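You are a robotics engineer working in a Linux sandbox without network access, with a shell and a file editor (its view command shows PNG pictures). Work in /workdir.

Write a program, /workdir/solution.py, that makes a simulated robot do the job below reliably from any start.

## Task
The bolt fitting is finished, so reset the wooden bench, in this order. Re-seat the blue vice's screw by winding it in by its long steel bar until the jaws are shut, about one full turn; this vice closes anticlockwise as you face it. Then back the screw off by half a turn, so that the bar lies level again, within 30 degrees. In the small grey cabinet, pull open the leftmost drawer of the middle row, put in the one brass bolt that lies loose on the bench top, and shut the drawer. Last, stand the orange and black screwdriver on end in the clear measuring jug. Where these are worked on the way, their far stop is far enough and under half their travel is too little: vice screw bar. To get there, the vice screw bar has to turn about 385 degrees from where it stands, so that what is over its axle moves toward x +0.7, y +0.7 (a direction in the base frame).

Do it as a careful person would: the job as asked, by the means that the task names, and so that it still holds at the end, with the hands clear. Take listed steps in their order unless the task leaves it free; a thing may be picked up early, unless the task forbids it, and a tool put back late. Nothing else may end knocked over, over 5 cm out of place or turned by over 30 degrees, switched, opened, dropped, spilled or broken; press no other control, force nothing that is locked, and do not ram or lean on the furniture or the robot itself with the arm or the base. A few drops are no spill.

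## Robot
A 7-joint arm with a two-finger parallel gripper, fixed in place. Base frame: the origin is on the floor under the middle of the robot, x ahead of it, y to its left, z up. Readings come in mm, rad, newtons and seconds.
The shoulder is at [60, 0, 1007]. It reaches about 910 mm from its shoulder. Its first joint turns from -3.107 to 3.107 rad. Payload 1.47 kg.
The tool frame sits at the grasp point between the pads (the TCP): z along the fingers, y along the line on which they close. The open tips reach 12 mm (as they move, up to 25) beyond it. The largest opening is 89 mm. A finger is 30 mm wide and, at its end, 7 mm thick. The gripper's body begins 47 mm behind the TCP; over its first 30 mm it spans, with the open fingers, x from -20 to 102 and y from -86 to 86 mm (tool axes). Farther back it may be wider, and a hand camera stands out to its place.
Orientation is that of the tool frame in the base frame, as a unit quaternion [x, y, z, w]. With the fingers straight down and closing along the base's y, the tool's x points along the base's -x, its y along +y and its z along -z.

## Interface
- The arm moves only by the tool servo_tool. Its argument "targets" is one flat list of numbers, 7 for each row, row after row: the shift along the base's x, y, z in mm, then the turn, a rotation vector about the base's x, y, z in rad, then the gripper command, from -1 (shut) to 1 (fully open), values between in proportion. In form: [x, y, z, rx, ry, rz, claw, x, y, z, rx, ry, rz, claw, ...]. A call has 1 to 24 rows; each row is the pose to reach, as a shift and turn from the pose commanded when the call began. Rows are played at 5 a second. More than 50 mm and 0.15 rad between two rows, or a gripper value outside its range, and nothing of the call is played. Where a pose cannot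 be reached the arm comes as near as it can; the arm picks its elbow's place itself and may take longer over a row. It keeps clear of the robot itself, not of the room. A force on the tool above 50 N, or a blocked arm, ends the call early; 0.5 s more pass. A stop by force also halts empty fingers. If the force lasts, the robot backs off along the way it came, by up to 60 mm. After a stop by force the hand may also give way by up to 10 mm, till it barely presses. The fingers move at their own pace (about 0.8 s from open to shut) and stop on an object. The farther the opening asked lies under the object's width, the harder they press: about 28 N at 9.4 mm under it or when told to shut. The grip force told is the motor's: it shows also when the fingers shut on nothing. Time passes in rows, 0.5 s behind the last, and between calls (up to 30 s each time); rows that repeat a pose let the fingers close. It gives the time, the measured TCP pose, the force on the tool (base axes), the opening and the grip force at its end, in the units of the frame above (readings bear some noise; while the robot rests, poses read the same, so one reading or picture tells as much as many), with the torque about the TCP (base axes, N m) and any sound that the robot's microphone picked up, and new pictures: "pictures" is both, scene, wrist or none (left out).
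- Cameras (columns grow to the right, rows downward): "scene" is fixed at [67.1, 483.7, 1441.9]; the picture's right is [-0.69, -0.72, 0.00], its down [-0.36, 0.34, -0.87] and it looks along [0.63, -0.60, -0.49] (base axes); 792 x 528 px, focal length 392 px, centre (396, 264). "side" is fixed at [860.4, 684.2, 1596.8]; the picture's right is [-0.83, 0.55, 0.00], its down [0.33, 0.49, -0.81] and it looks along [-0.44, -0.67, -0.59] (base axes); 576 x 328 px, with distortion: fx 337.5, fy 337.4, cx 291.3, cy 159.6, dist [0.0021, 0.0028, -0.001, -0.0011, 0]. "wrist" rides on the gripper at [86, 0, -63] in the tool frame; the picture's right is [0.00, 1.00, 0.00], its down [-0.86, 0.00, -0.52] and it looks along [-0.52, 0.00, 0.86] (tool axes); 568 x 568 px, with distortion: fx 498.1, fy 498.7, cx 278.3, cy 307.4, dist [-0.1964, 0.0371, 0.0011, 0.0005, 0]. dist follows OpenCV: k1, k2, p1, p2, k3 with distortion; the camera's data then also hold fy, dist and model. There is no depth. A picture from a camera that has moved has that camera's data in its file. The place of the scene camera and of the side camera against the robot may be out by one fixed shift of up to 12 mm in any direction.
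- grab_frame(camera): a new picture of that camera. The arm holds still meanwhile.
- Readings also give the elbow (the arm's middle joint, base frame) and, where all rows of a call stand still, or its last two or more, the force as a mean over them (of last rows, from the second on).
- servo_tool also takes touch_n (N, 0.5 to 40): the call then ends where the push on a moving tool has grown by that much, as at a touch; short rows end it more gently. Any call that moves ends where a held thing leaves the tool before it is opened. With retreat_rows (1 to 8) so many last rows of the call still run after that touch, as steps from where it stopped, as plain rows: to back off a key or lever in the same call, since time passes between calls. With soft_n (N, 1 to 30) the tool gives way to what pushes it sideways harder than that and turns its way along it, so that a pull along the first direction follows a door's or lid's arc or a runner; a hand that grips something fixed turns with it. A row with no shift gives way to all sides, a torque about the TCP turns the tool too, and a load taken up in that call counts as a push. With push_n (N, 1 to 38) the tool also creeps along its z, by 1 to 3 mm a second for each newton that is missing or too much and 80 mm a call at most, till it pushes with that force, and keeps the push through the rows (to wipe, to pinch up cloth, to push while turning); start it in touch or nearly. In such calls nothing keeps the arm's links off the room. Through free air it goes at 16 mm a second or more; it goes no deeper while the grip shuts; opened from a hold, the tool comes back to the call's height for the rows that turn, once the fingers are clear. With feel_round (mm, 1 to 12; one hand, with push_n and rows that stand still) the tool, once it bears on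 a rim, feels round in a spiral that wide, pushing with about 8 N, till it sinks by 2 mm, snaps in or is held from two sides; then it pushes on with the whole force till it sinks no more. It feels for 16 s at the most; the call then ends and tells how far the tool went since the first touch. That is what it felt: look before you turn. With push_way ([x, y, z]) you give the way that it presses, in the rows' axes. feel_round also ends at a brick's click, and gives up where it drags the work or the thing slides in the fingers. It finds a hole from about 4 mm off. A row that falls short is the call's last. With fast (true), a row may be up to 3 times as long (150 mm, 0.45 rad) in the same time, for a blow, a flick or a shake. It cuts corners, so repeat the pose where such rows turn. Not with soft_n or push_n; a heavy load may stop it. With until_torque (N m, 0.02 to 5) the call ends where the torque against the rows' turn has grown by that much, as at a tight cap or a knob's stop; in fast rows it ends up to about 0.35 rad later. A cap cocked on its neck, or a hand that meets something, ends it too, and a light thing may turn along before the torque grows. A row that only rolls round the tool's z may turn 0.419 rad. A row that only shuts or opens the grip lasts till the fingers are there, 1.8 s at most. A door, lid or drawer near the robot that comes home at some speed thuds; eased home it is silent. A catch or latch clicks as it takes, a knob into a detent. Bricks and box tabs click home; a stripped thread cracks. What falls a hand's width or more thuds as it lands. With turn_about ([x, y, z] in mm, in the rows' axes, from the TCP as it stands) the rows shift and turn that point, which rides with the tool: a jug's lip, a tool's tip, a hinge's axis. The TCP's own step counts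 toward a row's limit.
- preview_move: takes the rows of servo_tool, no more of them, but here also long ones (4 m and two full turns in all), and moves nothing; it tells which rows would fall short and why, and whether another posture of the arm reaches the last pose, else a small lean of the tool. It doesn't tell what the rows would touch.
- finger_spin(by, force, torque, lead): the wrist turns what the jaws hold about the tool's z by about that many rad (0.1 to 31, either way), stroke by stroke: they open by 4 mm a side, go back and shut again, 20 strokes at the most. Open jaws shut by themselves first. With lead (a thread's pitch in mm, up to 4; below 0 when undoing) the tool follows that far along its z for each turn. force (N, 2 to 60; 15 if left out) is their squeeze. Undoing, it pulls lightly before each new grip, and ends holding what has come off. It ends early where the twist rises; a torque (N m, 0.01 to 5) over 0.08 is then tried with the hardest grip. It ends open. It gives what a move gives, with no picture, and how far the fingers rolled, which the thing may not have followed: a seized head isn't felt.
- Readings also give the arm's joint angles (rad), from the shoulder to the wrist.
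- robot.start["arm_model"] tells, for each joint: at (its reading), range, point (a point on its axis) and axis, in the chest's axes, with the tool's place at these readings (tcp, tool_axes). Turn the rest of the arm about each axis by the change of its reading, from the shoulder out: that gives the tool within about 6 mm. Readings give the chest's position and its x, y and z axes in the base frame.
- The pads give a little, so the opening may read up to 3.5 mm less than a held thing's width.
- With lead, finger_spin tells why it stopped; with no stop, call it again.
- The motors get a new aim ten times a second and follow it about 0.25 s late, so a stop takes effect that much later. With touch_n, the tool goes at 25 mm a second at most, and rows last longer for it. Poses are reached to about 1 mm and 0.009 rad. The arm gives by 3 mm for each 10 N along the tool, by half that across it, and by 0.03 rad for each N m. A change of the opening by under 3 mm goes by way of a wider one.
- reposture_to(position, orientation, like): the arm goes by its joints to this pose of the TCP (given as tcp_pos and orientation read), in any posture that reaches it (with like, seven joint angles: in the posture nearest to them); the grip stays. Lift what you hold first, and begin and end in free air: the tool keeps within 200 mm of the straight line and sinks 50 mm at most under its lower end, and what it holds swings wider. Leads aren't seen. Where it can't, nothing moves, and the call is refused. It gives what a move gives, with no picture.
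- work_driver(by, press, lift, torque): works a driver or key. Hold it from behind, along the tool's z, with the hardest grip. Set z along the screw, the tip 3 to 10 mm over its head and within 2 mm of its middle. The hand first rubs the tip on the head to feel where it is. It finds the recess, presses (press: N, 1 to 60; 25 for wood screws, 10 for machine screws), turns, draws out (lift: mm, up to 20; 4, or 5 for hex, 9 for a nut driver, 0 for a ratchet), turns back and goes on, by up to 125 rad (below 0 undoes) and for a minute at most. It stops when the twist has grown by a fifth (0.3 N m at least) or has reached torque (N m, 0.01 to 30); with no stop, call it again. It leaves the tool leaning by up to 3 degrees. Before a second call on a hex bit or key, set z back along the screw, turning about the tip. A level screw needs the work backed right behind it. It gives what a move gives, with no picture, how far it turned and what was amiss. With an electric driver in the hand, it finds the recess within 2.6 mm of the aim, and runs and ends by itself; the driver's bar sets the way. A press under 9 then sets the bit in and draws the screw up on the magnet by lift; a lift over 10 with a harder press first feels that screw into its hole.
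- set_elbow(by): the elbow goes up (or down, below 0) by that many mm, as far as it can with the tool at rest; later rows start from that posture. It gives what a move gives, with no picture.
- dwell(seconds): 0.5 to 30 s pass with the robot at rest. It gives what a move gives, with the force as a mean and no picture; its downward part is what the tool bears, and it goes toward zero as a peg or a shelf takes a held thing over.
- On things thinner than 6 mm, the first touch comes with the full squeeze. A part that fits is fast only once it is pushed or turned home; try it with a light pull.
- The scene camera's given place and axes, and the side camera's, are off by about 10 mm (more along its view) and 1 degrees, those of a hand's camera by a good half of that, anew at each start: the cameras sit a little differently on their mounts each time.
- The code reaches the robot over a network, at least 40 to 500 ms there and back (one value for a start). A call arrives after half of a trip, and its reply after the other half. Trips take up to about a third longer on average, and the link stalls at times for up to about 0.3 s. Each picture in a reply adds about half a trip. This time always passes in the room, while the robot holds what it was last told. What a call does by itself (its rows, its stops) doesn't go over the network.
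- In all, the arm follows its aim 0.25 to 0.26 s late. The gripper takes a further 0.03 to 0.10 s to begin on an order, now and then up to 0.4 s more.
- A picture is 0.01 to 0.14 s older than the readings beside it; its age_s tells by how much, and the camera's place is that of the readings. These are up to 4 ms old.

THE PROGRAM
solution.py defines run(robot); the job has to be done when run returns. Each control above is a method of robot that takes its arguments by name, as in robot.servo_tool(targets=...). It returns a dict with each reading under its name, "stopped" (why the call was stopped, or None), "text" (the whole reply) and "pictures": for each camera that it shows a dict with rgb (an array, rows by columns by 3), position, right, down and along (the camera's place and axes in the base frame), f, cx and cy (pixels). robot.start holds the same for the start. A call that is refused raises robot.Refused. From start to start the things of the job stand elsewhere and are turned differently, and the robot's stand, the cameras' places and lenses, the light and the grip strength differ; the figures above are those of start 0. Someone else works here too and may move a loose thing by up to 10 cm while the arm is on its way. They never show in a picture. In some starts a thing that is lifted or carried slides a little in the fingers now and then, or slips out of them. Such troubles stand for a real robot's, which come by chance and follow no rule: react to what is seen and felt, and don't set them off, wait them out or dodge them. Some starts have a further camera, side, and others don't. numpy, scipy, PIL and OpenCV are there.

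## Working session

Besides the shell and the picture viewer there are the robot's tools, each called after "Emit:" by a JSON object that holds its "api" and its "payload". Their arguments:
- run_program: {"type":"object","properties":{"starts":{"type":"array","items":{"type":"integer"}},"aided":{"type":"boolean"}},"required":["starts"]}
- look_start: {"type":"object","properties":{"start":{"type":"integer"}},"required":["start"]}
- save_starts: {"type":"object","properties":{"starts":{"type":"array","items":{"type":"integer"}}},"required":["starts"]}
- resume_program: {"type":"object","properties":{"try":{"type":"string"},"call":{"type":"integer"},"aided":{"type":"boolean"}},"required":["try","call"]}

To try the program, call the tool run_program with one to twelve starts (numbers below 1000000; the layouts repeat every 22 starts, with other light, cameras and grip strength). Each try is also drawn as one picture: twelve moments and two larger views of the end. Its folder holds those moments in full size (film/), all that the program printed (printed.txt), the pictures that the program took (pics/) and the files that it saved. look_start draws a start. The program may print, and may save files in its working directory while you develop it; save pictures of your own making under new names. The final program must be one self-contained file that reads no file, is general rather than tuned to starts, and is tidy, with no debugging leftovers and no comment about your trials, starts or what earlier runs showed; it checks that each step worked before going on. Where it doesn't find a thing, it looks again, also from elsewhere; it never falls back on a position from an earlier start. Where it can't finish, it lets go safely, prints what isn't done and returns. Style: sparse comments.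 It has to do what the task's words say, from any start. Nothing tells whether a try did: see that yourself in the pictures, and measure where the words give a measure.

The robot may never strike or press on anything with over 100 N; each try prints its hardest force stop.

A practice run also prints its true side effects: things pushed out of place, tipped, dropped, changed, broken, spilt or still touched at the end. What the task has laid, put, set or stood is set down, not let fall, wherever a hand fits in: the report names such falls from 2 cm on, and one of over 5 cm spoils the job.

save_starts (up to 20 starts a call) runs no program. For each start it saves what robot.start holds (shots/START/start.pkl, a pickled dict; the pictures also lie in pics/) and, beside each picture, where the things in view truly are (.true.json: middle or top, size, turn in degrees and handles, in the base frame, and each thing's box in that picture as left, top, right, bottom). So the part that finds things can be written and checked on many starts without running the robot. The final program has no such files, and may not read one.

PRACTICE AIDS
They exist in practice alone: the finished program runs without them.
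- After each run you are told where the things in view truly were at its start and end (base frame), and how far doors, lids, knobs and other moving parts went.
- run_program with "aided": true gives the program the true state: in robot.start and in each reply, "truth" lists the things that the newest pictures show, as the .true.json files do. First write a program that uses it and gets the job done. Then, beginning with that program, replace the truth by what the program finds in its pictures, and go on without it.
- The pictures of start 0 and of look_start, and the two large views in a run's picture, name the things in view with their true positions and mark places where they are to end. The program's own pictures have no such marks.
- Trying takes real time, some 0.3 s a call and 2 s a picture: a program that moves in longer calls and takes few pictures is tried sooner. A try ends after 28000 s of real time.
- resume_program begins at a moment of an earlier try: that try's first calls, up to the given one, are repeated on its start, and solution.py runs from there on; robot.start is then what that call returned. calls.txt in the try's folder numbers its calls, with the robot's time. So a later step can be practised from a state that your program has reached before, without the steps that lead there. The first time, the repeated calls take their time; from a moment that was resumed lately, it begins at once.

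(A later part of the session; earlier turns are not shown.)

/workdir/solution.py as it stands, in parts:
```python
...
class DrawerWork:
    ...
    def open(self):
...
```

```bash
cd /workdir && python3 - <<'EOF'
import glob,re
m={'reposture_to':'r','grab_frame':'P','servo_tool':'s','dwell':'d'}
for f in sorted(glob.glob('runs/04[1-5]_start*/calls.txt')):
    s=''.join(m[l.split()[3]] for l in open(f) if len(l.split())>3)
    s=re.sub('r+','r',s); s=re.sub('s{2,}',lambda x:str(len(x.group())),s)
    i=s.index('10'); j=s.index('7r',i)
    print(f.split('/')[1][9:].ljust(7),s[j+2:].replace('r',''))
EOF
cmp solution.py runs/045_start500009/solution.py && echo same; grep -nE "note\(\"|\.debug|open\(|pickle|truth|import os|TODO|start [0-9]" solution.py; grep -n "#" solution.py | cut -c1-110; awk 'length>125' solution.py | wc -l
```

```text
440     PPssP72d4PsP2PPssP5P3dP3PP
442     PPssP72d4PsP2PPssP5sPPPPPssP8PssP5P3dP3PP
443     PPssP72d4PsP2PPssP5P3dP3PP
445     PPssP72d4PsP2PPssP5P3dP3PP
447     PPssP72d4PsP2PPssP5P3dP3PP
451     PPssP72d4PsP2PPssP5P3dP3PP
441     PPssP72d4PsP2PPssP5P3dP3PP3d3PP
446     PPssP10PssP72d4PsP2PPssP5P3dP3PP
448     PPssP72d4PsP2PPssP8PssP5P3dP3PP
452     PPssP72d4PsP2PPssP5P3dP3PP
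455     PPssP7d2PPssP10PssP7d2PssP72d4PsP2PPssP5P3dP3PP
457     PPssP72d4PsP2PPssP5sPPPPPPPPPPssP8PssP5sPPPPPssP8PssP5P3dP3PP
444     PPssP72d4PsP2PPssP5P3dP3PP
449     PPssP72d4PsP2PPssP8PssP5sPPPPPssP5P3dP3PP
450     PPssP72d4PsP2PPssP5P3dP3PP
453     PPssP72d4PsP2PPssP5P3dP3PP
454     PPssP72d4PsP2PPssP8PssP5P3dP3PP
456     PPssP72d4PsP2PPssP5P3dP3PP
458     PPssP72d4PsP2PPssP8PssP5P3dP3PP
459     PPssP72d4PsP2PPssP5P3dP3PP
460     PPssP72d4PsP2PPssP5P3dP3PP
461     PPssP72d4PsP2PPssP8PssP4PssP5P3dP3PP
123457  PPssP7PssP72d4PsP2PPssP5P3dP3PP
250003  PPssP72d4PsP2PPssP5P3dP3PP
377771  PPssP72d4PsP2PPssP8PssP5P3dP3PP
500009  PPssP72d4PsP2PPssP5PssP5P3dP3PP
70401   PPssP72d4PsP2PPssP5P3dP3PP3d3PP
81317   PPssP72d4PsP2PPssP5P3dP3PP
same
1034:        self.note("jug", self.screened(views), self.low, self.high)
1289:    def open(self):
1541:        self.drawer.open()
84:# ---------------------------------------------------------------- room model
149:# ---------------------------------------------------------------- the robot's shape and kinematics
252:# ---------------------------------------------------------------- moving
463:# ---------------------------------------------------------------- pictures
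667:# ---------------------------------------------------------------- finding things
965:# ---------------------------------------------------------------- looking
1168:# ---------------------------------------------------------------- the vice
1255:# ---------------------------------------------------------------- the drawer
1318:# ---------------------------------------------------------------- loose things
1697:# ---------------------------------------------------------------- the job
0
```

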